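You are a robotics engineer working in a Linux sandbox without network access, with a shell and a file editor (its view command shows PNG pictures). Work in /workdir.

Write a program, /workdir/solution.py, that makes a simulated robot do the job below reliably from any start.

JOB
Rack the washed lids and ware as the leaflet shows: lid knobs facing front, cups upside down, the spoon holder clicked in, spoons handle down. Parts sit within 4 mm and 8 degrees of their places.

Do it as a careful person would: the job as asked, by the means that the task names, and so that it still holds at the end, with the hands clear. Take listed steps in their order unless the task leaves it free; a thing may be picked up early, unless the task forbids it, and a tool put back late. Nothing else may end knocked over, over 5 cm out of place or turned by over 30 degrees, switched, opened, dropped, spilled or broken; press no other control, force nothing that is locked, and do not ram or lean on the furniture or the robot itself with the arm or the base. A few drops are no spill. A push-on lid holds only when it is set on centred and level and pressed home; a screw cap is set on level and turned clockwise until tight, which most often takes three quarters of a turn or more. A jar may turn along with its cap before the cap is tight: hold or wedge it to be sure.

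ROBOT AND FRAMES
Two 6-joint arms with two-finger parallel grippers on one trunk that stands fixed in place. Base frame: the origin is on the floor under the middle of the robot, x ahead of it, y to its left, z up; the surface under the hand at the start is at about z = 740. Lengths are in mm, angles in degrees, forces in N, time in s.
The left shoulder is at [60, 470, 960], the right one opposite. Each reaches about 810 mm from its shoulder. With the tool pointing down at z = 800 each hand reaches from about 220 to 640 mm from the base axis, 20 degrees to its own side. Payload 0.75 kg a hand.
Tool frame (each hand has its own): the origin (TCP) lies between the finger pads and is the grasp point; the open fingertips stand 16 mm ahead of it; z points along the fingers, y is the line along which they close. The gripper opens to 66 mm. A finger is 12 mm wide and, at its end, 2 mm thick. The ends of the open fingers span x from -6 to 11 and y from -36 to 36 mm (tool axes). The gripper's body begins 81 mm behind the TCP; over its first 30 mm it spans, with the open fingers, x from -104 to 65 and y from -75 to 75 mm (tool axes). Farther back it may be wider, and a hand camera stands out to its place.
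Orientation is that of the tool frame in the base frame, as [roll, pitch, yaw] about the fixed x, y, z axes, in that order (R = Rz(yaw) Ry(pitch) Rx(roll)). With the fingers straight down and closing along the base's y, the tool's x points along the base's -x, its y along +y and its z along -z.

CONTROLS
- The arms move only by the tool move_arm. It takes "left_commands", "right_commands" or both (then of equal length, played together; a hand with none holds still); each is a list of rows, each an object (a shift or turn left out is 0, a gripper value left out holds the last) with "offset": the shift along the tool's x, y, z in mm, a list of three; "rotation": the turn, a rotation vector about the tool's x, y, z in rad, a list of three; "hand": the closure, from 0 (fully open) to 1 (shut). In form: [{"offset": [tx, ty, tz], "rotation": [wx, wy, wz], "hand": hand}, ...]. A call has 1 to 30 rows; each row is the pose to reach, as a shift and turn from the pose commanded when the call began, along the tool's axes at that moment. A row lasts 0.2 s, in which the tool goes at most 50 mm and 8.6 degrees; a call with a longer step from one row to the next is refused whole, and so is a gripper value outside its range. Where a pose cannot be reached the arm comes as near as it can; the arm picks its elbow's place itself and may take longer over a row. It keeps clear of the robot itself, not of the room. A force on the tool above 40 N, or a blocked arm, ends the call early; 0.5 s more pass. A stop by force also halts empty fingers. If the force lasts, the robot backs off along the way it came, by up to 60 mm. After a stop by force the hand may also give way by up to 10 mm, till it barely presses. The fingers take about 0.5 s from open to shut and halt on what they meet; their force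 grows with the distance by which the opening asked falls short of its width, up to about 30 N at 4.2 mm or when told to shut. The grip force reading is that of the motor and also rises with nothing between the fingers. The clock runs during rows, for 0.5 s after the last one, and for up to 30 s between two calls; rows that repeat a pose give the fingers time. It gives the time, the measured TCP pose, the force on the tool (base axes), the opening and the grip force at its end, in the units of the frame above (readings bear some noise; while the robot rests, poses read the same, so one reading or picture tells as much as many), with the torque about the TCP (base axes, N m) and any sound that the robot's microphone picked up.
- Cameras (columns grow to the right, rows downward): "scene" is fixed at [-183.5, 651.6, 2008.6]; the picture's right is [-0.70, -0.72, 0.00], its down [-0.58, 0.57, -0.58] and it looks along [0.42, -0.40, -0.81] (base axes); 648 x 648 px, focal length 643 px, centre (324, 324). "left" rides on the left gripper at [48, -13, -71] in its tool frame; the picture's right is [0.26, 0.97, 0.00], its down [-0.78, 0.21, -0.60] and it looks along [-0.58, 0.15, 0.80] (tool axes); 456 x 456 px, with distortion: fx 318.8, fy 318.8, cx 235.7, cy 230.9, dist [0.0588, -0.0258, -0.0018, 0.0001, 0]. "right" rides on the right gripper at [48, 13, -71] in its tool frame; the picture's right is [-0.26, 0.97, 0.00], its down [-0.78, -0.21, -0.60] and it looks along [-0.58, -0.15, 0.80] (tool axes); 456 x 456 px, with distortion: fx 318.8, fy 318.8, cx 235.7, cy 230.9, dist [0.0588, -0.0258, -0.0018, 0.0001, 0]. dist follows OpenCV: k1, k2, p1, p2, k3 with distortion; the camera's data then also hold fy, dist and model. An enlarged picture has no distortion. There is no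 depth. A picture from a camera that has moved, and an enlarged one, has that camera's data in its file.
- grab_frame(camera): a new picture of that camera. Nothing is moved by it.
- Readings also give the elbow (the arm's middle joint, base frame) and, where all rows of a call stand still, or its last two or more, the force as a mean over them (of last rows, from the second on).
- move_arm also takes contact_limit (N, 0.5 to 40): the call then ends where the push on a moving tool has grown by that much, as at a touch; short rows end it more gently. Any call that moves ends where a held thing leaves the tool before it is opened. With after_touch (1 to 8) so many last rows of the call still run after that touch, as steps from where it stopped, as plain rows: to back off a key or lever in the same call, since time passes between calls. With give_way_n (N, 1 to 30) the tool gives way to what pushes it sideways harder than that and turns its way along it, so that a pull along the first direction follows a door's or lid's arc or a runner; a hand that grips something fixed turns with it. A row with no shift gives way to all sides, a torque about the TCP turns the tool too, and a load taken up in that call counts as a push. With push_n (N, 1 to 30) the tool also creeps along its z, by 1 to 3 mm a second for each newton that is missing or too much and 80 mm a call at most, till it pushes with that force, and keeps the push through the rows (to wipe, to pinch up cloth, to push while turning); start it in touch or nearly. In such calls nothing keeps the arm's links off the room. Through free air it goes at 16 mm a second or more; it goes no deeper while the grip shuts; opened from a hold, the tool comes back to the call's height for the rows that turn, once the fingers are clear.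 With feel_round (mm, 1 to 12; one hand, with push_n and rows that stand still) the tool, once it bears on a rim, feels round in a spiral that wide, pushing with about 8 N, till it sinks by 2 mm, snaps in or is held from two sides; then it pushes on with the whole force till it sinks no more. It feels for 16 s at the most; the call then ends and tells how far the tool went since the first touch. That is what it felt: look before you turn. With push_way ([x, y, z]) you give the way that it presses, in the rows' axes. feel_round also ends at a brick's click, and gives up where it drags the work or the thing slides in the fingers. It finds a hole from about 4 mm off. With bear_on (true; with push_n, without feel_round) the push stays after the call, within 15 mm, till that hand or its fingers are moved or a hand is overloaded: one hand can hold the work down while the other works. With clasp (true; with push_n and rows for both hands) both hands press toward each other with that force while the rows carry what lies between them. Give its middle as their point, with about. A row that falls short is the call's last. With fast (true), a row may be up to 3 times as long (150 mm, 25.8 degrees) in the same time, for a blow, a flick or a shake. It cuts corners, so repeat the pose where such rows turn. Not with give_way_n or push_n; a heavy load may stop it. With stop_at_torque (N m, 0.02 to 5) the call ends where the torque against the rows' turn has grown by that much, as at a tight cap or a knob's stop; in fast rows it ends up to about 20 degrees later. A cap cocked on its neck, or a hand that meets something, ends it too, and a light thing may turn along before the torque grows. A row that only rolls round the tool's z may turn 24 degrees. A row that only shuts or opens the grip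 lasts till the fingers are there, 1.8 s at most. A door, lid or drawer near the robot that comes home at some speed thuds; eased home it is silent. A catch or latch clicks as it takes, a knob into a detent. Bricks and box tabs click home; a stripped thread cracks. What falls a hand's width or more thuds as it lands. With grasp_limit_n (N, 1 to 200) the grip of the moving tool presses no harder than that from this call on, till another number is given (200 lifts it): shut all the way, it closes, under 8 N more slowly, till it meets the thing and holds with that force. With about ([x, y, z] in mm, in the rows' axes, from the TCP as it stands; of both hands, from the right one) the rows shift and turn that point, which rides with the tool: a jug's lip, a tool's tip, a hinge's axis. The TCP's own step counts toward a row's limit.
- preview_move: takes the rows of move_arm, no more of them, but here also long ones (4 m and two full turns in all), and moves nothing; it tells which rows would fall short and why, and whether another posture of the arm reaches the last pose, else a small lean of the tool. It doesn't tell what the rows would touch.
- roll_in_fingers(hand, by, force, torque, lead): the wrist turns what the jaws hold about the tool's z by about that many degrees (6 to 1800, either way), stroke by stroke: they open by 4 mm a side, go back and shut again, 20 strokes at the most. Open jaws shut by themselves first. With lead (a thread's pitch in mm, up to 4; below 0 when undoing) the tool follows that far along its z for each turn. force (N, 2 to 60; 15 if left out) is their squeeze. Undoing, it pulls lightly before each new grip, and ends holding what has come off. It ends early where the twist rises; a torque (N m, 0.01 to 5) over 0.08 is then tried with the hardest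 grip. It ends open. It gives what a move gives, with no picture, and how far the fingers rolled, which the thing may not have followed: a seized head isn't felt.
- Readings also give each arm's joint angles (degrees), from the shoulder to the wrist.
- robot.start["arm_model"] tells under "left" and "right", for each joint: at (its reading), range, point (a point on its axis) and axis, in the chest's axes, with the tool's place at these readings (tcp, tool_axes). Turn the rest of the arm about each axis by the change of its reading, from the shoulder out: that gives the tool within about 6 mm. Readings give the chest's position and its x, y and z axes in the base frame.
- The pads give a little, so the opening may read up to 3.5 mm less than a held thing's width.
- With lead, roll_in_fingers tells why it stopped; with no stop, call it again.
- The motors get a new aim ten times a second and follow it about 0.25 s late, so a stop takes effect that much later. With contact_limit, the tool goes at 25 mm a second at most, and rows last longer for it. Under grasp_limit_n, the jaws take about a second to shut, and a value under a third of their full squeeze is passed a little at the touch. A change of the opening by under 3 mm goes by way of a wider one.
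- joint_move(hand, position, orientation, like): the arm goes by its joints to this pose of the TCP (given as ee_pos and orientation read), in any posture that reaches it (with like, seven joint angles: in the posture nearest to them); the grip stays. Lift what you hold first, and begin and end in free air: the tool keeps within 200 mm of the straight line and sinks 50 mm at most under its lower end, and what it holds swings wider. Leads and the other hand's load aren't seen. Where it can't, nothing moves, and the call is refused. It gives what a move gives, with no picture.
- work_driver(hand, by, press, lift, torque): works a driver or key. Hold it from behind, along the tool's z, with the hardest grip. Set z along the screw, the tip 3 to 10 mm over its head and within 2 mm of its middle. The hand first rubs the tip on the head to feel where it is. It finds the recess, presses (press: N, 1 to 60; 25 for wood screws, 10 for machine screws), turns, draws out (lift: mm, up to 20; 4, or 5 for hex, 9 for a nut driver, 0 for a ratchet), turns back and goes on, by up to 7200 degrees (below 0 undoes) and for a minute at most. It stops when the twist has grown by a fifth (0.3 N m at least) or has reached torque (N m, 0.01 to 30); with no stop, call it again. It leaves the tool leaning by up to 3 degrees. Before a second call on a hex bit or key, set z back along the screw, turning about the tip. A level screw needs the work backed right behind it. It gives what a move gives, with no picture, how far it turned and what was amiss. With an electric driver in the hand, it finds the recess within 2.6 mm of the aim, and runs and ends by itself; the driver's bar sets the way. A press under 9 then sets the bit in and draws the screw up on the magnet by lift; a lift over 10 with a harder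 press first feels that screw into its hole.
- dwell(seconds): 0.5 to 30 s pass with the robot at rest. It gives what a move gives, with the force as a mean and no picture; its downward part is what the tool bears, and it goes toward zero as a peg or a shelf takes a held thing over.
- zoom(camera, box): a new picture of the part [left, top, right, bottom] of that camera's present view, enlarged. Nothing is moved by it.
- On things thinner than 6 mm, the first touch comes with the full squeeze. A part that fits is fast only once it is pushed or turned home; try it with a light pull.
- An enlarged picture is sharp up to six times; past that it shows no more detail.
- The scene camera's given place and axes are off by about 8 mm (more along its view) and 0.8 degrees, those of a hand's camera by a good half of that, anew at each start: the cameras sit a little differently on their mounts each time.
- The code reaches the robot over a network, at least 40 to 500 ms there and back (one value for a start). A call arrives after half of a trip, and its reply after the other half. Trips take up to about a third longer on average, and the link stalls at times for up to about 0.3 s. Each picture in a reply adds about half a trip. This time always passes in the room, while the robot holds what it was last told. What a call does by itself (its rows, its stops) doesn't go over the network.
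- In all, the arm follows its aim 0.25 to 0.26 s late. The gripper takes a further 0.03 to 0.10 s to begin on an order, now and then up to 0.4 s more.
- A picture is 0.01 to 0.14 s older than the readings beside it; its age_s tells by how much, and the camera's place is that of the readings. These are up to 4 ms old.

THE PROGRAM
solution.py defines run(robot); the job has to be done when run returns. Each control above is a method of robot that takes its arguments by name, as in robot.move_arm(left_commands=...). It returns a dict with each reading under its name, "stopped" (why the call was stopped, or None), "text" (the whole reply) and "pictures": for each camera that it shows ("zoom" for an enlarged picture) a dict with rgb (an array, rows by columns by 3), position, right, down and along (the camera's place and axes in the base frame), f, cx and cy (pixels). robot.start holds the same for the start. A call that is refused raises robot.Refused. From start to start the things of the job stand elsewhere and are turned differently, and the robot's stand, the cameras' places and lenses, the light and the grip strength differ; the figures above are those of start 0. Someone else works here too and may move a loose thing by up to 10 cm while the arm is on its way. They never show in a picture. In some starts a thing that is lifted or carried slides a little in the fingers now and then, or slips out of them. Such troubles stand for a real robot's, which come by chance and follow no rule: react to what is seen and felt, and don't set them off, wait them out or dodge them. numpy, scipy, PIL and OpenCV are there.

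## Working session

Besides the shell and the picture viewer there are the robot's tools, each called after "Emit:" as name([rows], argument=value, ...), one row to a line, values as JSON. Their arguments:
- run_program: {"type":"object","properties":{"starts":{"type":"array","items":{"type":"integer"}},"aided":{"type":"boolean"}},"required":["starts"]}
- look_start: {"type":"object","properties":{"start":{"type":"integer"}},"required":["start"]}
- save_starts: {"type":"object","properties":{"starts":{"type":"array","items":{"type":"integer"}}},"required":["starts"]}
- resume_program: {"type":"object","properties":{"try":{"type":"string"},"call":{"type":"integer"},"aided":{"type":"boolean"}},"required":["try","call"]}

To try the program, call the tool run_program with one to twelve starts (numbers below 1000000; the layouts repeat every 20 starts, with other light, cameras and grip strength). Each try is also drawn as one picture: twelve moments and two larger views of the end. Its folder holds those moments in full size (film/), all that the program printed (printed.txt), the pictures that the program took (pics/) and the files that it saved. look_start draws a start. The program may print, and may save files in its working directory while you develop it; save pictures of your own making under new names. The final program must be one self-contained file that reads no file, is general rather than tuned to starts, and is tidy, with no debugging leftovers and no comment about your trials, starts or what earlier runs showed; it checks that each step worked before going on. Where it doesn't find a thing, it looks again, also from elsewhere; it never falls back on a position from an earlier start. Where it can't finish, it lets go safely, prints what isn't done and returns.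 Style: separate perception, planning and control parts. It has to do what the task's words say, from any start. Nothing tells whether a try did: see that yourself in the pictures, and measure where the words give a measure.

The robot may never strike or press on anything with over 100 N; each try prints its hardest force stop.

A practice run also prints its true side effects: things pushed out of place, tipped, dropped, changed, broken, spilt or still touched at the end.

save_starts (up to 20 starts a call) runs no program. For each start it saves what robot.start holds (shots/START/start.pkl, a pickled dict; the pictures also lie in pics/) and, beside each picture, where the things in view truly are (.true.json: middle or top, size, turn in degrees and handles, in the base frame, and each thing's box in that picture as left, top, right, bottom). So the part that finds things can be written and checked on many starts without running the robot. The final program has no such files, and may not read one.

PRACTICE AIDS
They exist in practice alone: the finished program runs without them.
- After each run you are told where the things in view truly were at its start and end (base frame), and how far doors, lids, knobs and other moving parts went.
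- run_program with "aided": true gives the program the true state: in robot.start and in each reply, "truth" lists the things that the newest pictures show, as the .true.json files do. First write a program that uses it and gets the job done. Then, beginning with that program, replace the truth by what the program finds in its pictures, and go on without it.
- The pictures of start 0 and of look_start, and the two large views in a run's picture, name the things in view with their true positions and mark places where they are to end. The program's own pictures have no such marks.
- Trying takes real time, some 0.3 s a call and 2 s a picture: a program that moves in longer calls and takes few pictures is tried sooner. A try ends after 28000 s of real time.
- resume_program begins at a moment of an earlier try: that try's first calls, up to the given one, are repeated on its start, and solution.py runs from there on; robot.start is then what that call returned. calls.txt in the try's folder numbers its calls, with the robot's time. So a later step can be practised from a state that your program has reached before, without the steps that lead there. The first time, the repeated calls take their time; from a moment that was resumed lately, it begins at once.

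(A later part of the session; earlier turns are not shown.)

```bash
cd /workdir/dev; cat src/70_job.py
```

```text
# ======================================================================================================================
# The job
# ======================================================================================================================

RACK_POINTS = grid([-110, 0, 125], [-150, -50, 50, 150], [35])
RACK_REGION = grid(range(300, 700, 60), range(-400, 300, 60), [30])  # where it may stand
SIDE_AREAS = {"left": (-230, 330, 180, 700), "right": (-290, 300, -720, -180)}  # x from, x to, y from, y to in the rack's frame
LIKELY_WARE = {"left": (*LID_SIZES, "tumbler"), "right": ("plate", "holder", "bowl", "spoon")}  # where to look first
SEARCH_STEPS = [(0, 0), (0, 0), (-0.8, 0), (0.8, 0), (0, 0.8), (0, -0.8), (-1.4, 0.8), (1.4, -0.8), (-1.4, -0.8), (1.4, 0.8)]
FINGER_END = np.array([[PAD_MIDDLE, 0, FINGERTIP]])
TROUBLES = (Setback, ValueError, cv2.error)  # a step that did not work, or a picture or a posture that makes no sense


class Cell:
    """The robot in its room: moves that keep clear of things, and looks at them."""

    def __init__(self, robot):
        self.calibration, self.room = Calibration(), Room()
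        self.arms = {side: Arm(robot, side, self.calibration) for side in SIDES}
        self.cameras = Cameras(robot, self.calibration, self.arms)

    def obstacles(self, side):
        partner = self.arms[other(side)]
        return self.room.on_the_way() + partner.body.solids(partner.joints).grown(8)

    def go(self, side, joints, margin=28.0):
        """Takes an arm to a posture, with less of a margin only where there is no other way."""
        arm = self.arms[side]
        if np.isnan(joints).any():
            raise Setback(f"the {side} arm cannot reach that far")
        if travel_length(arm.joints, joints) > 10:
            paths = (plan_path(arm.body, arm.joints, joints, self.obstacles(side), share * margin) for share in (1.0, 0.6, 0.3))
            corners = next(filter(None, paths), None)
            if corners is None:
                raise Setback(f"the {side} arm finds no free way")
            arm.travel(corners)

    def rest(self, side, points):
        """Draws an arm back to where it hides least of some points from the scene camera."""
        arm, postures = self.arms[side], rest_postures(side)
        hidden = [arm.body.solids(joints).grown(15).hide(self.cameras.scene_pose[:3, 3], points).mean() for joints in postures]
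        self.go(side, postures[np.argmin(hidden + travel_length(arm.joints, postures) / 20000)])

    def work_area(self):
        """Points spread over the rack, or over where it may stand."""
        return RACK_REGION if self.room.rack is None else apply(self.room.rack, RACK_POINTS)

    def withdraw(self, side):
        """Takes a hand away from whatever it is near: a load goes straight up, empty fingers go back along themselves."""
        arm = self.arms[side]
        for _ in range(3):
            if arm.body.gap(arm.joints, self.obstacles(side)) < 12:
                arm.ease()
                arm.slide(shift(z=28) @ arm.tool if arm.hold else arm.tool @ shift(z=-25))

    def recover(self, trouble):
        """After a step has gone wrong: finds out what the hands still hold, and gets them clear."""
        print(f"Trouble: {trouble}.")
        empty_first = sorted(SIDES, key=lambda side: bool(self.arms[side].hold))
        for step, side in itertools.product((self.feel, self.withdraw, self.stand_by), empty_first):
            try:
                step(side)
            except TROUBLES as further:
                print(f"Trouble: {further}.")

    def feel(self, side):
        self.arms[side].pause()

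    def stand_by(self, side):
        if not self.arms[side].hold:
            self.rest(side, self.work_area())

    def persist(self, step, *arguments):
        """Does a step, and tries again if it goes wrong."""
        for _ in range(2):
            try:
                return step(*arguments)
            except TROUBLES as trouble:
                self.recover(trouble)
        return step(*arguments)

    def find_rack(self):
        """Gives the rack a first rough place, from the scene camera or else from a hand."""
        for side in SIDES:
            self.rest(side, RACK_REGION)
        for name in ("scene",) + SIDES:
            if name != "scene":
                postures, _ = viewpoints(self.arms[name].body, RACK_REGION.mean(0), [480], [60, 75])
                self.go(name, postures[np.nanargmin(strain(postures))], 40.0)
            view = self.cameras.take(name, RACK_REGION if name == "scene" else None, 40)
            guesses = [shift(x, y) for x, y in grid([430, 550], [-260, -130, 0, 130])]
            found = [align_rack(guess, view, 110 / norm(guess[:3, 3] - view.eye) / DEG, range(-9, 10, 3)) for guess in guesses]
            pose = max(found, key=lambda pair: pair[0])[1]
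            way = pose[:3, 3] - view.eye
            pose = shift(*(view.eye - way * view.eye[2] / way[2])) @ rot_z(heading(pose))
            fit = sight_rack(pose, view, 1.5 if name == "scene" else 8.0)
            if fit.support > 0.55 and fit.seen > 0.3:
                self.calibration.first_rack = self.room.rack = pose
                return
            if name != "scene":
                self.rest(name, RACK_REGION)
        raise Setback("the rack was not found")

    def calibrate(self, side):
        """Looks at the rack from many sides till the arm's errors are known."""
        arm, calibration = self.arms[side], self.calibration
        postures, _ = viewpoints(arm.body, apply(self.room.rack, [10, 20, 30]), [290, 370], [32, 48, 64, 80], [-100, -50, 0, 50, 100])
        postures = postures[strain(postures) < 0.5]
        postures = postures[np.random.default_rng(0).permutation(len(postures))[:160]]
        sightings = 0
        for _ in range(16):
            margin = 38.0 if sightings < 2 else 20.0
            obstacles = self.obstacles(side)
            for index in telling_postures(calibration, side, postures, arm.joints):
                camera = Camera(self.cameras.lenses[side], arm.body.tool(postures[index]) @ camera_mount(side),
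                                ROBOT_TABLE + hand_solids(arm.width).moved(arm.body.tool(postures[index])))
                if camera.sees(self.work_area()).mean() > 0.65 and arm.body.gap(postures[index], obstacles) > margin:
                    break
            else:
                break
            self.go(side, postures[index], max(margin, 28.0))
            postures = np.delete(postures, index, 0)
            view = self.cameras.take(side)
            fit = sight_rack(self.room.rack, view, np.clip(2.5 * calibration.doubt(side, arm.readings), 1.0, 15.0))
            if fit.support > 0.58:
                calibration.add(side, arm.readings, inverse(fit.pose) @ view.pose, fit.covariance)
                self.room.rack = calibration.rack()
                sightings += 1
            if sightings >= 9:
                break
        self.stand_by(side)
        if sightings < 5:
            raise Setback(f"the {side} hand does not see the rack well enough")

    def calibrate_scene_camera(self):
        view = self.cameras.take("scene", self.work_area(), 40)
        fit = sight_rack(self.room.rack, view, 3.0)
        self.cameras.scene_trusted = fit.support > 0.55 and fit.seen > 0.3
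        if self.cameras.scene_trusted:
            self.cameras.scene_pose = self.room.rack @ inverse(fit.pose) @ view.pose

    def overlook(self, side, points, distances, count=1, earlier=(), subject=None, keep_out=Solids(), zoom=True):
        """Views of some points from an arm's camera, each as clear and from as new a direction as can be."""
        arm, partner, target, views = self.arms[side], self.arms[other(side)], points.mean(0), []
        obstacles = self.obstacles(side) + keep_out.grown(18)
        if not arm.hold and arm.body.holding(FULL_OPENING).gap(arm.joints, obstacles) > 4:
            arm.set_opening(FULL_OPENING)
        postures, eyes = viewpoints(arm.body, target, distances, [25, 40, 54, 66, 78] if subject else [42, 54, 66, 78], [-35, 0, 35])
        ways, earlier = unit(eyes - target), [unit(view.eye - target) for view in earlier]
        screens = self.room.near_work([subject]) + partner.body.solids(partner.joints, partner.thing is not subject)
        for _ in range(count):
            likeness = np.max([abs(ways @ way) for way in earlier], 0) if earlier else 0.0
            costs = strain(postures) + travel_length(arm.joints, postures) / 4000 + norm(eyes - target, axis=1) / 800
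            costs += 1.5 * likeness ** 3 - (0.0 if subject else 0.8) * ways[:, 2]
            index = clearest_view(arm.body, self.cameras.lenses[side], postures, costs, points, screens, obstacles, 24.0)
            if index is None:
                break
            self.go(side, postures[index])
            views.append(self.cameras.take(side, points if zoom else None, 35, subject))
            earlier.append(ways[index])
        return views

    def scene_views(self, points, border, subject=None):
        """The scene camera's view of some points, if it can see them."""
        if self.cameras.scene_trusted and self.cameras.camera("scene", subject).sees(points).mean() > 0.2:
            return [self.cameras.take("scene", points, border, subject)]
        return []

    def survey(self, side, kinds):
        """Finds what is still missing of some kinds of ware, on one side of the rack."""
        x0, x1, y0, y1 = SIDE_AREAS[side]
        points = apply(self.room.rack, grid(np.linspace(x0, x1, 5), np.linspace(y0, y1, 5), [30]))
        self.rest(side, points)
        views = self.scene_views(points, 10)
        for parts in ((points[:15], points[10:]), (points[0::5], points[4::5], points[20:]), (points[1::5], points[3::5])):
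            for part in parts:
                views += self.overlook(side, part, [340, 400], 2 if len(part) > 5 else 1, zoom=False)
            chart = Chart(views, self.room.rack @ shift(x0 - 60, y0 - 40), (x1 - x0 + 100, y1 - y0 + 80))
            for kind in filter(self.room.missing, kinds):
                self.room.things += [Thing(kind, pose) for pose in find_things(kind, self.room.missing(kind), chart, self.room.near_work())]
            if not any(map(self.room.missing, kinds)):
                break
        self.stand_by(side)

    def prepare(self):
        """Finds the rack, the robot's own errors and the ware."""
        self.persist(self.find_rack)
        for side in SIDES:
            self.persist(self.calibrate, side)
        self.calibrate_scene_camera()
        for side in SIDES:
            self.persist(self.survey, side, LIKELY_WARE[side])
        for side in SIDES:
            if any(map(self.room.missing, LIKELY_WARE[other(side)])):
                self.persist(self.survey, side, LIKELY_WARE[other(side)])
        self.room.surveyed = True

    def sight(self, thing, views):
        """Updates a resting thing's pose, and tells whether the views show it there or near by. The first view is the newest."""
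        fit = fit_unmoved(thing.kind, thing.pose, views, self.room.near_work([thing]))
        if convincing(thing.kind, fit, 0.06) and fit.supports.get(0, 1.0) > LEAST_SUPPORT.get(thing.kind, USUAL_SUPPORT) - 0.1:
            thing.pose = fit.pose
            return True
        return False

    def track(self, thing, views):
        """Looks for a standing thing round its last place, and tells whether it was found."""
        corner = shift(thing.pose[0, 3] - 220, thing.pose[1, 3] - 220)
        poses = find_things(thing.kind, 1, Chart(views, corner, (440, 440)), self.room.near_work([thing]))
        thing.pose = poses[0] if poses else thing.pose
        return bool(poses)

    def look_over(self, side, thing):
        """Finds a resting thing anew, and its neighbours with it, since someone may have moved them."""
        earlier = self.scene_views(thing.points(), 40)
        views = self.overlook(side, thing.points(), [240, 300], 1, subject=thing, zoom=False) + earlier
        moved = [t for t in self.room.loose_near(thing) if is_gone(t.kind, t.pose, views[:1], self.room.near_work([t]))]
        if moved or not self.sight(thing, views):
            views = self.overlook(side, thing.points(), [320, 380], 2, zoom=False) + self.scene_views(thing.points(), 150)
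            thing.lost = not (self.sight(thing, views) or self.track(thing, views))
            for neighbour in moved:
                self.track(neighbour, views)
        if thing.lost:
            raise Setback(f"the {thing.kind} is not where it was")
        return views

    def seek(self, thing):
        """Looks for a thing that has been moved or has fallen, from ever more sides and ever farther off."""
        middle, views = thing.pose[:3, 3] * [1, 1, 0], []
        sides = sorted(SIDES, key=lambda side: norm(shoulder_pose(side)[:2, 3] - middle[:2]))
        for side, reach in zip(sides + sides[:1], (150, 150, 300)):
            points = middle + grid(*2 * [np.linspace(-0.7 * reach, 0.7 * reach, 4)], [25])
            for arm_side in SIDES:
                self.rest(arm_side, points)
            views += self.scene_views(points, 60) + self.overlook(side, points, [150 + reach, 230 + reach], 3, views, zoom=False)
            pose = find_lost(thing.kind, thing.pose, views, reach, lambda spots: self.room.relief(spots, thing), self.room.near_work([thing]))
            if pose is not None:
                thing.pose, thing.lost = pose, False
                return True
        return False

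    def check_grip(self, side, views):
        """Measures how a held thing sits in the fingers, and tells whether the views show it."""
        arm, hold = self.arms[side], self.arms[side].hold
        pose = find_held(hold.thing.kind, arm.tool @ hold.pose, arm.tool @ shift(PAD_MIDDLE, 0, 8), views, self.room.near_work())
        if pose is not None:
            hold.pose, hold.thing.pose = inverse(arm.tool) @ pose, pose
        return pose is not None

    def glance(self, side, thing):
        """Views of a thing that is at one hand: from that hand and from the scene camera."""
        return [self.cameras.take(side, without=thing)] + self.scene_views(thing.points(), 25, thing)

    def watch(self, side, thing, tools=(), earlier=()):
        """The same views, and one from the other hand, which goes to where it sees the thing and is clear of some tool poses."""
        arm, views = self.arms[side], self.glance(side, thing)
        postures = [arm.joints] + [arm.body.solve(tool, loosely=True) for tool in tools]
        keep_out = Solids.join(arm.body.solids(joints) for joints in postures if not np.isnan(joints).any())
        return views + self.overlook(other(side), thing.points(), [230, 320, 420], 1, [views[0], *earlier], thing, keep_out)

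    def watch_again(self, side, thing):
        """Views from both hands as they stand; the scene camera stands in if the other hand does not see the thing."""
        points = thing.points()
        if self.cameras.camera(other(side), thing).sees(points, self.room.near_work([thing])).mean() < 0.2:
            return self.glance(side, thing)
        return [self.cameras.take(side, without=thing), self.cameras.take(other(side), points, 25, thing)]

    def inspect(self, side, thing):
        """Measures how a thing has come to rest."""
        views = self.watch(side, thing)
        for scale in (1.0, 2.5):
            fit = Fit(thing.shape, thing.pose, scale * LOOSE_SPREAD, views, self.room.near_work([thing]))
            if convincing(thing.kind, fit, 0.06):
                thing.pose = fit.pose
                return
        thing.lost = True

    def review(self):
        """Looks the whole rack over, in case a later step has upset an earlier one."""
        for side in SIDES:
            self.stand_by(side)
        views = self.scene_views(self.work_area(), 90)
        for side in SIDES:
            views += self.overlook(side, self.work_area() + 30 * EZ, [300, 360], 2, views, zoom=False)
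            self.stand_by(side)
        for thing in [thing for thing in self.room.things if thing.place and not thing.lost]:
            fit = Fit(thing.shape, thing.pose, LOOSE_SPREAD / 2, views, self.room.near_work([thing]))
            if convincing(thing.kind, fit, least_seen=1.0):
                thing.pose = fit.pose
            thing.lost = fit.seen > 1.0 and not convincing(thing.kind, fit, -0.15)


class Job(Cell):
    """Carries the things to their places."""

    def bodies(self):
        return {side: arm.body for side, arm in self.arms.items()}

    def carrier(self, thing):
        return next((side for side, arm in self.arms.items() if arm.thing is thing), None)

    def station(self, thing, place):
        return Station(self.room.rack @ place.aims, self.room.near_work([thing]), place.rise, place.costs, place)

    def seated(self, thing, neatly=False):
        return not (thing.held or thing.lost) and thing.place.holds(inverse(self.room.rack) @ thing.pose, neatly)

    def filled(self, place):
        thing = self.room.meant_for(place)
        return bool(thing) and self.seated(thing) and (thing.kind != "holder" or thing.snapped)

    def lift(self, thing):
        """How far a thing has to be raised to come free."""
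        if thing.held:
            return 0.0
        near = norm(apply(inverse(self.room.rack), thing.pose[:3, 3]) - thing.place.pose[:3, 3]) < 30
        return thing.place.rise if near else LIFT

    def approach(self, side, thing, end, start=None):
        """Brings an open hand in front of a thing, looks once more, and gives the grip to take."""
        arm, giver = self.arms[side], self.carrier(thing)
        views, doubted = [] if giver else self.look_over(side, thing), None
        for _ in range(5):
            expected = thing.pose
            obstacles = start.obstacles if giver else self.room.near_work([thing])
            grip = plan_transfer(arm.body, GRIPS[thing.kind], [Station(expected, obstacles, self.lift(thing)), end])
            if grip.tools is None:
                raise Setback(f"the {side} hand finds no grip on the {thing.kind}")
            arm.set_opening(grip.opening)
            self.go(side, arm.body.solve(grip.tools[0] @ shift(z=-BACK_OFF)))
            if giver:
                if not self.check_grip(giver, self.glance(giver, thing) + [self.cameras.take(side, without=thing)]):
                    raise Setback(f"the {thing.kind} is not seen in the {giver} hand")
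            elif not self.sight(thing, [self.cameras.take(side)] + views):
                if doubted is None or norm(doubted[:3, 3] - expected[:3, 3]) > 4:
                    views, doubted = self.look_over(side, thing), expected
                    continue
            tool = thing.pose @ inverse(expected) @ grip.tools[0]
            if norm(tool[:3, 3] - grip.tools[0][:3, 3]) < 6:
                return (tool if giver else above(tool, self.room.ground(thing) - 0.5)), grip
        raise Setback(f"the {thing.kind} does not stay where it is")

    def reach(self, side, tool):
        """Brings the open fingers in along their own axis."""
        arm = self.arms[side]
        for back in (14.0, 5.0):
            arm.slide(tool @ shift(z=-back))
            arm.steer(tool @ shift(z=-back))
        if arm.settle(tool, 1.0, FINGER_END) > 3.5:
            raise Setback(f"the {side} hand does not get to its grip")

    def pick(self, side, thing, end, start=None):
        """Takes a thing up, or over from the other hand, in a grip that also serves at the station end."""
        arm, giver, lift = self.arms[side], self.carrier(thing), self.lift(thing)
        tool, grip = self.approach(side, thing, end, start)
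        self.reach(side, tool)
        arm.set_opening(0.0)
        width = arm.width
        if not max(grip.width - 5.0, 1.2) < width < grip.width + 2.5:
            arm.set_opening(grip.opening)
            raise Setback(f"the fingers closed to {width:.0f} mm, which is not the {thing.kind}")
        arm.hold, thing.held, thing.snapped = Hold(thing, inverse(tool) @ thing.pose, width, grip.opening), True, False
        if giver:
            self.let_go(giver)
        if lift:
            arm.slide(shift(z=lift) @ tool)
        self.check_grip(side, self.glance(side, thing))

    def let_go(self, side):
        arm, hold = self.arms[side], self.arms[side].hold
        tool, arm.hold = arm.tool, None
        hold.thing.held = self.carrier(hold.thing) is not None
        arm.set_opening(hold.opening)
        arm.slide(tool @ shift(z=-BACK_OFF))

    def carry(self, side, station):
        """Takes a held thing to just over a station, and gives the pose that it is to have there."""
        arm = self.arms[side]
        transfer = plan_transfer(arm.body, arm.hold.grips(), [station])
        if transfer.tools is None:
            raise Setback(f"the {side} hand cannot put the {arm.thing.kind} down as it holds it")
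        self.go(side, arm.body.solve(shift(z=station.rise) @ transfer.tools[0]))
        return transfer.tools[0] @ arm.hold.pose

    def take_aim(self, side, goal, station, views):
        """Measures anew how a thing is held. That has to be known, and to leave the hand room at the thing's goal."""
        arm, hold = self.arms[side], self.arms[side].hold
        planned = goal @ inverse(hold.pose)
        if not self.check_grip(side, views):
            if not self.check_grip(side, self.watch(side, hold.thing, [planned, planned @ shift(z=-BACK_OFF)], views)):
                self.put_away(side)
                raise Setback(f"the {hold.thing.kind} was not seen in the {side} hand")
        tool = goal @ inverse(hold.pose)
        if abs(to_twist(inverse(planned) @ tool)).max() > 4 and station.crowding(arm.body, tool, hold.width, hold.opening) == np.inf:
            raise Setback(f"the {hold.thing.kind} has slid in the {side} hand")

    def set_down(self, side, goal, station):
        """Lets a held thing down to a pose. Where it catches on the way, it is raised, looked at and tried again."""
        arm, hold, place = self.arms[side], self.arms[side].hold, station.place
        entry, seated = (place.entry, place.seated) if place else (6.0, 5.0)
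        foot = apply(inverse(goal), lowest_points(apply(goal, hold.thing.shape.balls[:, :3])))

        def aim(aside):
            return shift(*aside, 0) @ goal @ inverse(hold.pose), apply(hold.pose, foot)

        tool, height = aim((0, 0))[0], station.rise
        self.take_aim(side, goal, station, self.watch(side, hold.thing, [tool, tool @ shift(z=-BACK_OFF)]))
        for attempt, aside in enumerate(SEARCH_STEPS):
            tool, points = aim(aside)
            arm.settle(shift(z=height) @ tool, 0.8 if height <= entry + 4 else 1.2, points, (1, 1, 0.3))
            if height > entry + 4:
                height = arm.let_down(tool, steps_down(height, entry), points)
                if height < entry + HELD_UP:
                    self.check_grip(side, self.watch_again(side, hold.thing))
                    (tool, points), height = aim(aside), entry
                    arm.settle(shift(z=entry) @ tool, 0.8, points, (1, 1, 0.3))
            if height <= entry + 4:
                height = arm.let_down(tool, steps_down(height, max(seated - 4.5, 0.3)), points)
            if height < seated:
                hold.thing.snapped = arm.snapped
                return
            arm.ease()
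            height = entry if height < entry + 2 else min(height + 10, station.rise)
            arm.slide(shift(z=height + 1) @ tool)
            if attempt % 2 == 0:
                self.take_aim(side, goal, station, self.watch_again(side, hold.thing))
        raise Setback(f"the {hold.thing.kind} does not go down into its place")

    def put_away(self, side):
        """Lets a held thing down by feel, on a free spot if the hand can get to one, and lets go of it."""
        arm, thing = self.arms[side], self.arms[side].thing
        self.withdraw(side)
        station = Station(self.room.free_spots(thing) + [thing.first_pose], self.room.near_work([thing]), 70.0)
        if plan_transfer(arm.body, arm.hold.grips(), [station]).tools is not None:
            self.carry(side, station)
        height = move_balls(arm.tool, arm.body.front)[:, 2].min()
        arm.let_down(shift(z=-height) @ arm.tool, steps_down(height, -4.0), FINGER_END)
        arm.ease()
        self.let_go(side)
        thing.lost = True

    def click_in(self, thing):
        """Presses on the holder's middle till it snaps into its seat."""
        station = Station(self.room.rack @ thing.place.pose, self.room.near_work([thing]), 20.0)
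        presses = {side: plan_transfer(body, HOLDER_PRESSES, [station]) for side, body in self.bodies().items()}
        side = min(SIDES, key=lambda name: presses[name].cost)
        if presses[side].tools is None:
            raise Setback("no hand reaches the holder's middle")
        arm, tool = self.arms[side], presses[side].tools[0]
        self.rest(other(side), thing.points())
        arm.set_opening(0.0)
        self.go(side, arm.body.solve(shift(z=35) @ tool))
        arm.settle(shift(z=14) @ tool, 1.2, FINGER_END)
        arm.let_down(tool, np.arange(8, -34, -4), FINGER_END, 45.0)
        thing.snapped = arm.snapped
        arm.ease()
        arm.slide(shift(z=40) @ tool)
        arm.set_opening(FULL_OPENING)
        self.inspect(side, thing)
        thing.snapped |= self.seated(thing) and thing.pose[2, 3] < RACK_FLOOR + 1.5

    def move_on(self, thing):
        """Takes a thing one leg on: to its place, or to where it can be taken anew."""
        target = self.station(thing, thing.place)
        side, end = plan_leg(self.bodies(), {name: arm.hold for name, arm in self.arms.items()}, self.room, thing, target)
        if side is None:
            if thing.held:
                self.put_away(self.carrier(thing))
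            thing.lost = True
            raise Setback(f"there is no way to bring the {thing.kind} to its place")
        self.rest(other(side), thing.points())
        if not thing.held:
            self.pick(side, thing, end)
        goal = self.carry(side, end)
        if end.taker:
            self.pick(other(side), thing, target, end.taker)
            self.rest(side, thing.points())
            side, end = other(side), target
            goal = self.carry(side, end)
        self.set_down(side, goal, end)
        self.let_go(side)
        self.inspect(side, thing)

    def choose(self, place):
        """The thing for a place: of those that are left, the nearest. One that was not found before is looked for again."""
        for side in SIDES:
            if not (self.room.meant_for(place) or self.room.unassigned(place.kind)):
                self.persist(self.survey, side, [place.kind])
        if not self.room.meant_for(place) and self.room.unassigned(place.kind):
            self.room.assign(min(self.room.unassigned(place.kind), key=lambda thing: thing.pose[0, 3]), place)
        return self.room.meant_for(place)

    def fill(self, place):
        """Brings a thing to a place, leg by leg. After a setback it goes on from where the thing then is."""
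        thing, setbacks, touch_ups = self.choose(place), 0, 0
        for _ in range(12 if thing else 0):
            try:
                if thing.lost and not self.seek(thing):
                    return
                if not self.seated(thing, neatly=touch_ups < 2):
                    touch_ups += self.seated(thing)
                    self.move_on(thing)
                elif thing.kind == "holder" and not thing.snapped:
                    self.click_in(thing)
                else:
                    return
            except TROUBLES as trouble:
                self.recover(trouble)
                setbacks += 1
                if setbacks == 6:
                    break
        self.free_hands()

    def free_hands(self):
        for side in SIDES:
            if self.arms[side].hold:
                self.persist(self.put_away, side)

    def work_through(self, places):
        """Fills the places that are still empty, in their order. Spoons need their holder."""
        for place in places:
            blocked = place.kind == "spoon" and not all(self.filled(seat) for seat in places if seat.kind == "holder")
            if not (self.filled(place) or blocked):
                self.fill(place)

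    def finish(self):
        """Lets go of whatever is held and takes the hands clear."""
        self.free_hands()
        for side in SIDES:
            self.persist(self.stand_by, side)


def run(robot):
    job, places = Job(robot), leaflet_places()
    try:
        try:
            job.prepare()
            job.work_through(places)
            job.persist(job.review)
            job.work_through(places)
        finally:
            job.finish()
    except TROUBLES as trouble:
        print(f"Given up: {trouble}.")
    undone = [f"{place.kind} in {place.name}" for place in places if not job.filled(place)]
    print("Not done: " + ", ".join(undone) + "." if undone else "All the ware is in the rack.")
```

```bash
cd /workdir/dev; cat src/30_things.py src/45_finding.py
```

```text
# ======================================================================================================================
# Measures of the things. A thing's frame has z up and its origin in the middle of its foot; a spoon's lies in its middle.
# ======================================================================================================================

class Shape:
    """What a thing looks like and what room it takes.

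    lines:  samples of its edges: point, tangent, the normals of the two faces, whether it shows as a crease, and shade
            (1 where the thing is lighter than what lies beside it, -1 where darker, 0 where that is not known).
    flanks: its cones, whose outline depends on the eye: start, end, both radii, number of samples and shade.
    solids and balls: its bulk at rest and when carried; core: what of it hides its own edges.
    """

    def __init__(self, parts, solids, balls=None, core=None):
        self.lines = np.vstack([lines for lines, _ in parts])
        self.flanks = [flank for _, flanks in parts for flank in flanks]
        self.solids, self.balls, self.core = solids, balls, core or Solids()

    def edges(self, eye):
        """The edges that an eye in the shape's frame sees: points, tangents, outward directions, shades, and which are outline."""
        lines = self.lines
        first, second = (((eye - lines[:, :3]) * lines[:, k:k + 3]).sum(1) > 0 for k in (6, 9))
        outward = lines[:, 9:12] + lines[:, 6:9] * (1 - lines[:, 12:13] * (first == second)[:, None])
        rows = [np.c_[lines[:, :6], outward, lines[:, 13], first != second][(first != second) | (first & (lines[:, 12] > 0))]]
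        for start, end, low, high, count, shade in self.flanks:
            axis, length = unit(end - start), norm(end - start)
            level = (eye - start) @ axis
            toward = eye - start - level * axis
            cosine = (low + (high - low) * level / length) / max(norm(toward), 1e-6)
            for sign in (-1, 1) if abs(cosine) < 0.95 else ():
                out = cosine * unit(toward) + sign * math.sqrt(1 - cosine ** 2) * np.cross(axis, unit(toward))
                foot, head = start + low * out, end + high * out
                points = foot + ((np.arange(count) + 0.5) / count)[:, None] * (head - foot)
                rows.append(np.c_[points, np.tile(np.r_[unit(head - foot), np.cross(unit(head - foot), np.cross(out, axis)), shade, 1], (count, 1))])
        rows = np.vstack(rows)
        rows = rows[~self.core.hide(eye, rows[:, :3] + 0.5 * rows[:, 6:9] + 2 * unit(eye - rows[:, :3]))]
        return rows[:, :3], rows[:, 3:6], rows[:, 6:9], rows[:, 9], rows[:, 10]


def edge_samples(points, tangents, first, second, crease, shade):
    return np.column_stack([np.broadcast_to(v, np.shape(points)) for v in (points, tangents, first, second)]
                           + [np.full(len(points), float(v)) for v in (crease, shade)])


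def lathe(profile, creases=(), shade=0, centre=(0, 0, 0), density=1.0):
    """The edges of a turned body. Its profile of (radius, height) runs upward on the outside."""
    profile, centre = np.array(profile, float), np.array(centre, float)
    steps = np.diff(profile, axis=0)
    normals = unit(steps[:, ::-1] * [1, -1])
    lines = [np.zeros((0, 14))]
    for i in range(1, len(profile) - 1):
        if i in creases or steps[i] @ normals[i - 1] < 0:
            out = circle(int(density * np.clip(1.5 * profile[i, 0], 24, 96)))
            first, second = (out * n[0] + EZ * n[1] for n in normals[i - 1:i + 1])
            lines.append(edge_samples(centre + out * profile[i, 0] + EZ * profile[i, 1], np.cross(EZ, out), first, second,
                                      i in creases, shade))
    flanks = [(centre + EZ * a[1], centre + EZ * b[1], a[0], b[0], round(density * norm(b - a) / 5), shade)
              for a, b in zip(profile, profile[1:]) if b[1] - a[1] > 1.5 and density * norm(b - a) > 4]
    return np.vstack(lines), flanks


def flat_outline(corners, spacing, shade=0, both_sides=False):
    """The edges of an upward face, whose corners run anticlockwise."""
    corners, lines = np.array(corners, float), []
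    for a, b in zip(corners, np.roll(corners, -1, 0)):
        count = max(1, round(norm(b - a) / spacing))
        points, out = a + ((np.arange(count) + 0.5) / count)[:, None] * (b - a), np.cross(unit(b - a), EZ)
        lines.append(edge_samples(points, unit(b - a), EZ, -EZ if both_sides else out, True, shade))
    return np.vstack(lines), []


def box_top(corner, opposite, spacing, shade=0):
    (x0, y0, _), (x1, y1, z) = np.minimum(corner, opposite), np.maximum(corner, opposite)
    return flat_outline([[x0, y0, z], [x1, y0, z], [x1, y1, z], [x0, y1, z]], spacing, shade)


# The rack's x points to the back and its y to the left; its origin lies on the counter under its middle.
RACK_FLOOR, RAIL_TOP, RAIL_SPREAD, SLOT_Y, BAR_THICKNESS = 14.0, 26.5, 35.0, 87.0, 6.0
SLOTS = [(111.8, 30.0, 77.0, 30.8, 92.7), (49.8, 21.0, 75.0, 30.6, 90.6),  # x, distance of the two bars,
         (-15.2, 21.0, 63.0, 29.3, 77.4), (-80.3, 21.0, 51.0, 27.5, 63.7)]  # half length, top of bars, top of posts
TALL_PEGS = [(51.7, -53.2), (51.7, -139.3), (-28.3, -139.3)]
SHORT_PEGS = [(-103.3, -53.3), (-103.3, -139.8)]
SEAT = np.array([115.8, -99.2, 0.0])
SEAT_TOP = 22.7


def make_rack():
    boxes, rods = [], []
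    for x, spacing, half, bar, post in SLOTS:
        for u in (x - spacing / 2, x + spacing / 2):
            boxes.append(([u - BAR_THICKNESS / 2, SLOT_Y - half, 6], [u + BAR_THICKNESS / 2, SLOT_Y + half, bar]))
            rods += [([u, SLOT_Y + v, bar - 8], [u, SLOT_Y + v, post], 3.05, 10) for v in (-half, half)]
    boxes += [([-110, SLOT_Y + v - 2, 6], [131, SLOT_Y + v + 2, RAIL_TOP]) for v in (-RAIL_SPREAD, RAIL_SPREAD)]
    for end in (-1, 1):
        boxes.append((SEAT + [-17.8, end * 71.25, 6], SEAT + [17.8, end * 74.85, SEAT_TOP]))
        boxes += [(SEAT + [u * 14.2, end * 49.8, 6], SEAT + [u * 17.8, end * 71.25, SEAT_TOP]) for u in (-1, 1)]
    for pegs, foot, shoulder, level, top, count in ((TALL_PEGS, 16.0, 10.8, 59.2, 67.0, 8), (SHORT_PEGS, 17.7, 13.8, 28.0, 35.4, 3)):
        for (x, y), way in itertools.product(pegs, (EX, EY, -EX, -EY)):
            rods.append(([x, y, 15] + foot * way, [x, y, level] + shoulder * way, 2.5, count))
            rods.append(([x, y, top] + way, [x, y, top] + 7 * way, 2.5, 2))
    parts = [box_top(a, b, 6, 1) for a, b in boxes]
    parts.append((np.zeros((0, 14)), [(np.array(a, float), np.array(b, float), r, r, count, 1) for a, b, r, count in rods]))
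    wires = Solids.join([Solids.box(a, b) for a, b in boxes] + [Solids.rod(a, b, r) for a, b, r, _ in rods])
    walls = Solids.join([Solids.box([s * 141, -190, 0], [s * 150, 190, 36]) for s in (-1, 1)]
                        + [Solids.box([-150, s * 181, 0], [150, s * 190, 36]) for s in (-1, 1)])
    return Shape(parts, wires + walls, core=wires + walls.grown(-1))


def make_lid(radius, height):
    rim = [(radius - 12, 2.8), (radius - 0.6, 2.9), (radius, 5), (radius - 0.6, 6.9), (radius - 12, 7)]
    lip = [(radius - 20, 0), (radius - 14, 0.1), (radius - 14, 2.8)]
    dome = [(radius - 20, 7)] + [(r, 9 + (height - 39) * (1 - (r * r - 280) / ((radius - 21.5) ** 2 - 280)))
                                 for r in np.linspace(radius - 21.5, 16.7, 4)]
    knob = [(r, height - d) for r, d in ((16.7, 29.7), (16.7, 25.7), (11, 21), (11, 14.4), (20.3, 8.8), (20.5, 6), (20.2, 3.6), (14, 0.9), (0, 0))]
    head = Solids.disc(20.5, height - 10.5, height - 1) + Solids.disc(11, 20, height - 10) + Solids.disc(16.7, 10, height - 24)
    steel = Solids.disc(radius, 2.8, 7) + Solids.disc(radius - 14, 0, 7) + Solids.disc(radius - 22, 5, 11) + Solids.disc(0.5 * radius, 8, height - 33)
    balls = np.vstack([ball_ring(radius - 2.2, 5, 2.2, 72), ball_ring(radius - 17.5, 3.5, 3.5, 36), ball_ring(0.45 * radius, 9, 8, 12),
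                       ball_ring(14, height - 6, 6.5, 10), [[0, 0, height - 24, 14]]])
    return Shape([lathe(rim), lathe(lip), lathe(dome), lathe(knob, shade=-1, density=2)], head + steel, balls, (head + steel).grown(-1.2))


def make_cup(mouth, shoulder, top, height):
    """A tumbler or a bowl, upside down."""
    levels = np.linspace(0, height, round(height / 12) + 1)
    radii = np.interp(levels, [0, height - 2.6], [mouth, shoulder])
    solids = Solids.join(Solids.disc((r0 + r1) / 2, z0, z1) for r0, r1, z0, z1 in zip(radii, radii[1:], levels, levels[1:]))
    balls = np.vstack([ball_ring(r - 4, np.clip(z, 4, height - 4), 4, 18) for r, z in zip(radii, levels)])
    profile = [(0, 0), (mouth, 0), (shoulder, height - 2.6), (top, height), (0, height)]
    return Shape([lathe(profile, creases=(2, 3), density=1.5)], solids, balls)


def make_plate():
    profile = [(0, 0), (79.5, 0), (83, 2.7), (88, 15.9), (85, 16), (80.2, 3), (0, 3)]
    wall = Solids.join(Solids.box([82, -10, 0], [88, 10, 16]).moved(rot_z(a)) for a in range(0, 360, 12))
    balls = np.vstack([ball_ring(80, 3, 3, 64), ball_ring(85, 13, 3, 64), ball_ring(60, 4, 4, 24), ball_ring(30, 4, 4, 12)])
    lines, _ = lathe(profile, creases=(3, 4), density=1.5)
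    return Shape([(lines, [])], Solids.disc(83, 0, 3) + wall, balls, Solids.disc(81, 0.5, 3) + Solids.disc(83, 3, 6))


TUBES = (-54.0, -18.0, 18.0, 54.0)
HOLDER_HEIGHT, HOLDER_BASE, TUBE_FLOOR = 66.0, 8.0, 6.8


def make_holder():
    tube = [(12.6, HOLDER_BASE + 2), (12.6, 65), (11, HOLDER_HEIGHT), (7.75, 62.4), (7.75, 60)]
    parts = [lathe(tube, creases=(1, 3), centre=(x, 0, 0)) for x in TUBES]
    for lines, _ in parts:
        lines[:, 6:12] = np.tile(unit(lines[:, 6:9] + lines[:, 9:12] + 3 * EZ), 2)
    foot = [[-70.3, -13.4], [70.3, -13.4], [70.3, 13.4], [-70.3, 13.4]]
    lower, _ = flat_outline(np.c_[foot, np.full(4, 0.5)], 5)
    lower[:, 6:9], lower[:, 12] = -EZ, 0
    parts += [flat_outline(np.c_[foot, np.full(4, HOLDER_BASE - 0.4)], 5), (lower, [])]
    tubes = Solids.join(Solids.rod([x, 0, 0], [x, 0, HOLDER_HEIGHT], 12.6) for x in TUBES)
    rest = Solids.box([-70.5, -13.5, 0], [70.5, 13.5, HOLDER_BASE]) + Solids.box([-54, -2, 0], [54, 2, 62])
    balls = np.vstack([np.c_[grid(TUBES, [0], [20, 37, 54]), np.full(12, 12.6)],
                       np.c_[grid(np.linspace(-66.5, 66.5, 12), [-9.5, 9.5], [4]), np.full(24, 4)]])
    return Shape(parts, tubes + rest, balls, (tubes.moved(shift(z=-4)) + rest).grown(-0.5))


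SPOON_HALF = 70.5


def make_spoon():
    handle = [(29, 3.2), (0, 4.3), (-67, 4.3), (-SPOON_HALF, 1.2)]
    angles = np.radians(np.linspace(-158, 158, 32))
    bowl = np.c_[50 + 20.5 * np.cos(angles), 13.3 * np.sin(angles)]
    corners = np.vstack([handle, np.array(handle[::-1]) * [1, -1], bowl])
    solids = Solids.box([-SPOON_HALF, -4.3, -1], [30, 4.3, 1]) + Solids.rod([45, 0, -3], [45, 0, 3], 13.3) \
        + Solids.rod([58, 0, -3], [58, 0, 3], 12.3)
    balls = np.vstack([np.c_[grid(np.linspace(-68.5, 28, 17), [-2.3, 2.3], [0]), np.full(34, 2)],
                       np.c_[(bowl[::2] - [50, 0]) * 0.82 + [50, 0], np.zeros(16), np.full(16, 3)]])
    return Shape([flat_outline(np.c_[corners, np.zeros(len(corners))], 3.5, both_sides=True)], solids, balls)


RACK = make_rack()
LID_SIZES = {"large lid": (86.0, 54.2), "medium lid": (74.0, 51.8), "small lid": (62.0, 49.4)}
CUP_SIZES = {"tumbler": (31.0, 23.25, 20.0, 85.0), "bowl": (29.0, 24.9, 22.0, 34.0)}
SHAPES = {"plate": make_plate(), "holder": make_holder(), "spoon": make_spoon(),
          **{kind: make_lid(*size) for kind, size in LID_SIZES.items()},
          **{kind: make_cup(*size) for kind, size in CUP_SIZES.items()}}
COUNTER, TRAY = 740.0, 4.0
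REST_HEIGHTS = {"spoon": 15.0, "tumbler": 2.0, "bowl": 2.0}  # a spoon lies on rails, a cup on a tray or beside it

# The parts that show best from above: their heights over the thing's foot, and the headings that look different.
MARK_LEVELS = {"plate": (15,), "holder": (64,), "spoon": (0,), "tumbler": (84,), "bowl": (33,),
               **{kind: (5, height - 6) for kind, (_, height) in LID_SIZES.items()}}
HEADINGS = {"holder": range(0, 180, 4), "spoon": range(0, 360, 4)}
USUAL_SUPPORT = 0.72  # the share of a thing's edges that a picture has to show
LEAST_SUPPORT = {"tumbler": 0.55, "bowl": 0.58, "spoon": 0.76, "holder": 0.77}  # bare steel mirrors what lies beside it
WARE = {"plate": 1, "large lid": 1, "medium lid": 1, "small lid": 1, "holder": 1, "spoon": 4, "tumbler": 3, "bowl": 2}


class Place:
    """Where a thing is to go, as a pose in the rack's frame, and from how high it is let down there.

    play:    how far it can lie off along the rack's axes, and how far it can lean, while it is seated; neat: what is aimed at.
    aims:    the poses at which it may be let go, and costs: what speaks against each.
    entry:   a height just over the narrowest part of its way down, and seated: one that it only gets below once it is in.
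    """

    def __init__(self, kind, name, pose, play, rise, entry, seated=3.5, aims=None, costs=0.0, neat=None):
        self.kind, self.name, self.pose, self.play, self.neat = kind, name, pose, play, neat or play
        self.rise, self.entry, self.seated = rise, entry, seated
        self.aims, self.costs = pose if aims is None else aims, costs

    def misfit(self, pose):
        """The offsets and the lean of a thing at a pose in the rack's frame; a spoon's offsets are those of its handle's end."""
        axis, point = (0, -SPOON_HALF * EX) if self.kind == "spoon" else (2, 0 * EZ)
        return np.r_[apply(pose, point) - apply(self.pose, point), angle_between(pose[:3, axis], self.pose[:3, axis])]

    def holds(self, pose, neatly=False):
        return bool((abs(self.misfit(pose)) < (self.neat if neatly else self.play)).all())


def slot_place(number, kind, radius, thickness, rise, nearer):
    """What stands on edge falls against one side of its slot. It is set down nearer to that side, so that it falls less."""
    height = RAIL_TOP + math.sqrt(radius ** 2 - (RAIL_SPREAD - 2) ** 2)
    pose = shift(SLOTS[number][0] + thickness / 2, SLOT_Y - 0.5, height) @ rot_y(-90)
    return Place(kind, f"slot {number + 1}", pose, (12, 4, 5, 19), rise, 14.0, aims=shift(nearer) @ pose)


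def tube_place(number, foot):
    """A spoon is set down leaning the way it will rest. It leans aside or is turned only to give the hand room."""
    upright = rot_y(-90) @ shift(SPOON_HALF)
    aside, turned = grid([0, 3], [0, -6, 6, -20, 20, -40, 40, -65, 65, 90]).T
    aims = foot @ rot_z(turned) @ shift(1.2) @ rot_y(3.0) @ rot_x(aside) @ upright
    costs = aside / 10 + abs(turned) / 40 + 4 * (abs(turned) > 8)
    return Place("spoon", f"tube {number + 1}", foot @ upright, (8.5, 8.5, 4, 15), 70, 7.0, 3.5, aims, costs, (4, 4, 4, 7.5))


def leaflet_places():
    """The places in the leaflet's order."""
    places = [slot_place(0, "plate", 87.5, 16.0, 55, 2.0)]
    places += [slot_place(i + 1, kind, radius, 7.0, 55 - 5 * i, -2.0) for i, (kind, (radius, _)) in enumerate(LID_SIZES.items())]
    seat = shift(*SEAT) @ shift(z=RACK_FLOOR)
    places.append(Place("holder", "seat", seat @ rot_z(90), (2.5, 2.5, 7.6, 5.5), 25, 11.5, 8.0))
    places += [tube_place(i, seat @ shift(0, y, TUBE_FLOOR)) for i, y in enumerate(TUBES[::-1])]
    for kind, name, pegs, rise in (("tumbler", "tall peg", TALL_PEGS, 68), ("bowl", "short peg", SHORT_PEGS, 38)):
        places += [Place(kind, f"{name} {i + 1}", shift(x, y, RACK_FLOOR), (4, 4, 4, 8), rise, 6.0, neat=(2.2, 2.2, 3.5, 5))
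                   for i, (x, y) in enumerate(pegs)]
    return places


GRIP_SPREAD = np.array([2.5, 0.8, 2.5, 3.0, 7.0, 3.0])  # how a thing may have shifted and turned in the fingers
LOOSE_SPREAD = np.array([3.0, 3.0, 3.0, 5.0, 5.0, 5.0])  # and how when it is let go


class Chart:
    """The edges that some views show on level planes over an area, given by its corner's pose and its size."""

    PITCH = 1.25

    def __init__(self, views, corner, size):
        self.views, self.corner = views, corner
        self.spots = np.stack(np.meshgrid(*(np.arange(0, length, self.PITCH) for length in size)), -1)

    def layer(self, height):
        """The mean edge field on one plane. Edges at that height fall on each other; the rest are smeared."""
        points = apply(self.corner, np.dstack([self.spots, np.full(self.spots.shape[:2], height)]))
        coarse, total, count = points[::5, ::5], 0.0, 0.6
        for view in self.views:
            seen = view.sees(coarse.reshape(-1, 3)).reshape(coarse.shape[:2]).astype(np.float32)
            seen = cv2.erode(cv2.resize(seen, points.shape[1::-1]), np.ones((5, 5)))[..., None]
            scale = self.PITCH * view.focal / norm(points.mean((0, 1)) - view.eye)
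            total = total + seen * edge_field(*gradients(sample(view.rgb, view.project(points)), 0.8), view.faint * scale)
            count = count + seen
        return cv2.GaussianBlur(np.float32(total / count), (0, 0), 1.0)

    def candidates(self, kind):
        """Poses at which a thing of this kind may stand, the likeliest first."""
        foot = REST_HEIGHTS.get(kind, TRAY)
        points, tangents, *_ = SHAPES[kind].edges(1e4 * EZ + 1)
        layers = [(self.layer(foot + level), abs(points[:, 2] - level) < 4) for level in MARK_LEVELS[kind]]
        half = int(norm(points[:, :2], axis=1).max() / self.PITCH) + 2
        best, headings = np.zeros((2,) + self.spots.shape[:2], np.float32)
        for angle in HEADINGS.get(kind, [0]):
            scores = 0
            for field, chosen in layers:
                columns, rows = np.round(apply(rot_z(angle), points[chosen])[:, :2] / self.PITCH).astype(int).T + half
                kernel = np.zeros((2 * half + 1, 2 * half + 1, 2), np.float32)
                np.add.at(kernel, (rows, columns), -doubled(apply(rot_z(angle), tangents[chosen])) / chosen.sum())
                scores += sum(cv2.filter2D(field[..., k], -1, kernel[..., k], borderType=cv2.BORDER_CONSTANT) for k in (0, 1))
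            headings[scores > best] = angle
            best = np.maximum(best, scores)
        peaks = np.argwhere((best == ndimage.maximum_filter(best, 17)) & (best > 0))
        return [self.corner @ shift(*self.spots[row, column], foot) @ rot_z(headings[row, column])
                for row, column in peaks[np.argsort(-best[tuple(peaks.T)])]]


def fit_resting(kind, guess, views, others, search=True):
    """The pose of a thing that stands level near a guess."""
    return Fit(SHAPES[kind], guess, [3, 3, 2, 0.3, 0.3, 2.5 if kind in HEADINGS else 0], views, others, search=search)


def is_level(pose):
    return bool(pose[2, 2] > math.cos(2.5 * DEG))


def fit_unmoved(kind, guess, views, others):
    """The pose of a thing that rests about as it did."""
    return fit_resting(kind, guess, views, others) if is_level(guess) else Fit(SHAPES[kind], guess, LOOSE_SPREAD, views, others)


def convincing(kind, fit, margin=0.0, least_seen=0.45):
    return bool(fit.seen > least_seen and fit.support > LEAST_SUPPORT.get(kind, USUAL_SUPPORT) + margin)


def is_gone(kind, pose, views, others):
    """Whether some views ought to show a standing thing at a pose, and do not."""
    fit = fit_resting(kind, pose, views, others, search=False)
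    return fit.seen > 0.6 and not convincing(kind, fit, -0.1)


def find_things(kind, count, chart, others):
    """Up to so many poses at which things of a kind are seen to stand, clear of other things and of each other."""
    def clear(pose):
        return others.gap(move_balls(pose, SHAPES[kind].balls)) > -3

    guesses = itertools.islice(filter(clear, chart.candidates(kind)), 5 * count + 3)
    fits = [fit_resting(kind, guess, chart.views, others, search=False) for guess in guesses]
    poses = []
    for fit in sorted(fits, key=lambda f: -f.support * min(f.seen, 1.5) ** 0.3):
        if len(poses) < count and fit.support > 0.5 and clear(fit.pose):
            fit = fit_resting(kind, fit.pose, chart.views, others)
            if convincing(kind, fit):
                poses.append(fit.pose)
                others = others + SHAPES[kind].solids.moved(fit.pose)
    return poses


def find_held(kind, guess, pads, views, others):
    """The pose of a thing that may have slid or swung between the pads, about whose y it can turn; None if it is not seen."""
    def fit(scale, swing):
        return Fit(SHAPES[kind], pads @ rot_y(swing) @ inverse(pads) @ guess, scale * GRIP_SPREAD, views, others, pads)

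    fits = [fit(1.0, 0)]
    if not convincing(kind, fits[0], 0.1, 0.2):
        fits.append(fit(2.5, 0))
    if not any(convincing(kind, found, 0.05, 0.2) for found in fits):
        fits += [found for found in (fit(2.5, swing) for swing in (-30, 30, -60, 60, -90, 90)) if convincing(kind, found, 0.1)]
    fits = [found for found in fits if convincing(kind, found, least_seen=0.2)]
    return max(fits, key=lambda found: found.score).pose if fits else None


def attitudes(kind):
    """Turns that cover the ways in which a fallen thing may lie."""
    if kind == "spoon":
        yaw, pitch, roll = grid(range(0, 360, 9), [-18, 0, 18], [0, 180]).T
        return rot_z(yaw) @ rot_y(pitch) @ rot_x(roll)
    if kind == "holder":
        yaw, roll = grid(range(0, 360, 10), [0, 30, 60, 90, 180]).T
        return rot_z(yaw) @ rot_x(roll)
    tilts = (0, 11, 23, 36, 50, 65, 80, 96, 115, 135, 153, 167, 180)
    return np.vstack([rot_z(np.linspace(0, 360, 1 + int(26 * math.sin(tilt * DEG)), endpoint=False)) @ rot_y(tilt) for tilt in tilts])


def fallen_guesses(kind, views, middle, reach, relief):
    """Poses in any attitude, at rest on a relief, at which the views show something like a thing; the likeliest first."""
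    shape, pitch, tile, rim = SHAPES[kind], 4.0, 25, 26
    count = tile * math.ceil(2 * reach / pitch / tile)
    steps = (np.arange(-rim, count + rim) - count / 2) * pitch
    spots = np.stack(np.meshgrid(middle[0] + steps, middle[1] + steps, indexing="ij"), -1)
    tops = relief(spots.reshape(-1, 2)).reshape(spots.shape[:2])
    floors, inner = np.stack([tops, ndimage.minimum_filter(tops, 4)]), spots[rim:-rim, rim:-rim]
    found = []
    for attitude in attitudes(kind):
        heights = np.full((2, count, count), -np.inf)
        for x, y, z, radius in move_balls(attitude, shape.balls[::2]):
            i, j = rim + round(x / pitch), rim + round(y / pitch)
            heights = np.maximum(heights, floors[:, i:i + count, j:j + count] + radius - z)
        origins = np.concatenate([np.broadcast_to(inner, (2,) + inner.shape), heights[..., None]], -1)
        for i, j in itertools.product(range(0, count, tile), repeat=2):
            part = origins[:, i:i + tile, j:j + tile].reshape(-1, 3)
            centre, scores = np.median(part, 0), np.zeros(len(part))
            for view in views:
                points, tangents, *_ = shape.edges(apply(inverse(shift(*centre) @ attitude), view.eye))
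                points, tangents = (apply(attitude, v[::1 + len(v) // 70]) for v in (points, tangents))
                pixels = view.project(centre + points)
                normals = unit((view.project(centre + points + 0.1 * tangents) - pixels)[:, ::-1] * [1, -1])
                nearness = (norm(centre - view.eye) / norm(part - view.eye, axis=1))[:, None, None]
                pixels = view.project(part)[:, None] + nearness * (pixels - view.project(centre))
                scores += (sample(view.field(2.6 * view.focal / norm(centre - view.eye)), pixels) * doubled(normals)).sum(-1).mean(-1)
            found.append((scores.max(), shift(*part[scores.argmax()]) @ attitude))
    return [pose for _, pose in sorted(found, key=lambda pair: -pair[0])]


def find_lost(kind, last, views, reach, relief, others):
    """The pose of a thing that lies anyhow within reach of its last pose, clear of other things; None if it is not seen."""
    shape, spread = SHAPES[kind], [5, 5, 6, 8, 8, 8]

    def ranked(fits):
        clear = [fit for fit in fits if fit.seen > 0.8 and others.gap(move_balls(fit.pose, shape.balls)) > -5]
        return sorted(clear, key=lambda fit: -fit.score)

    chart = Chart(views, shift(*last[:2, 3] - reach - 90), (2 * reach + 180,) * 2)
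    fits = ranked([fit_resting(kind, pose, views, others) for pose in find_things(kind, 1, chart, others)]
                  + [Fit(shape, last, spread, views, others)])
    if not (fits and fits[0].support > 0.85):
        guesses = fallen_guesses(kind, views, last[:2, 3], reach, relief)[:40]
        guesses = ranked(Fit(shape, guess, spread, views, others, search=False) for guess in guesses)[:5]
        fits = ranked(fits + [Fit(shape, guess.pose, spread, views, others) for guess in guesses])
    return next((fit.pose for fit in fits[:2] if convincing(kind, fit) and fit.support > 0.64), None)
```

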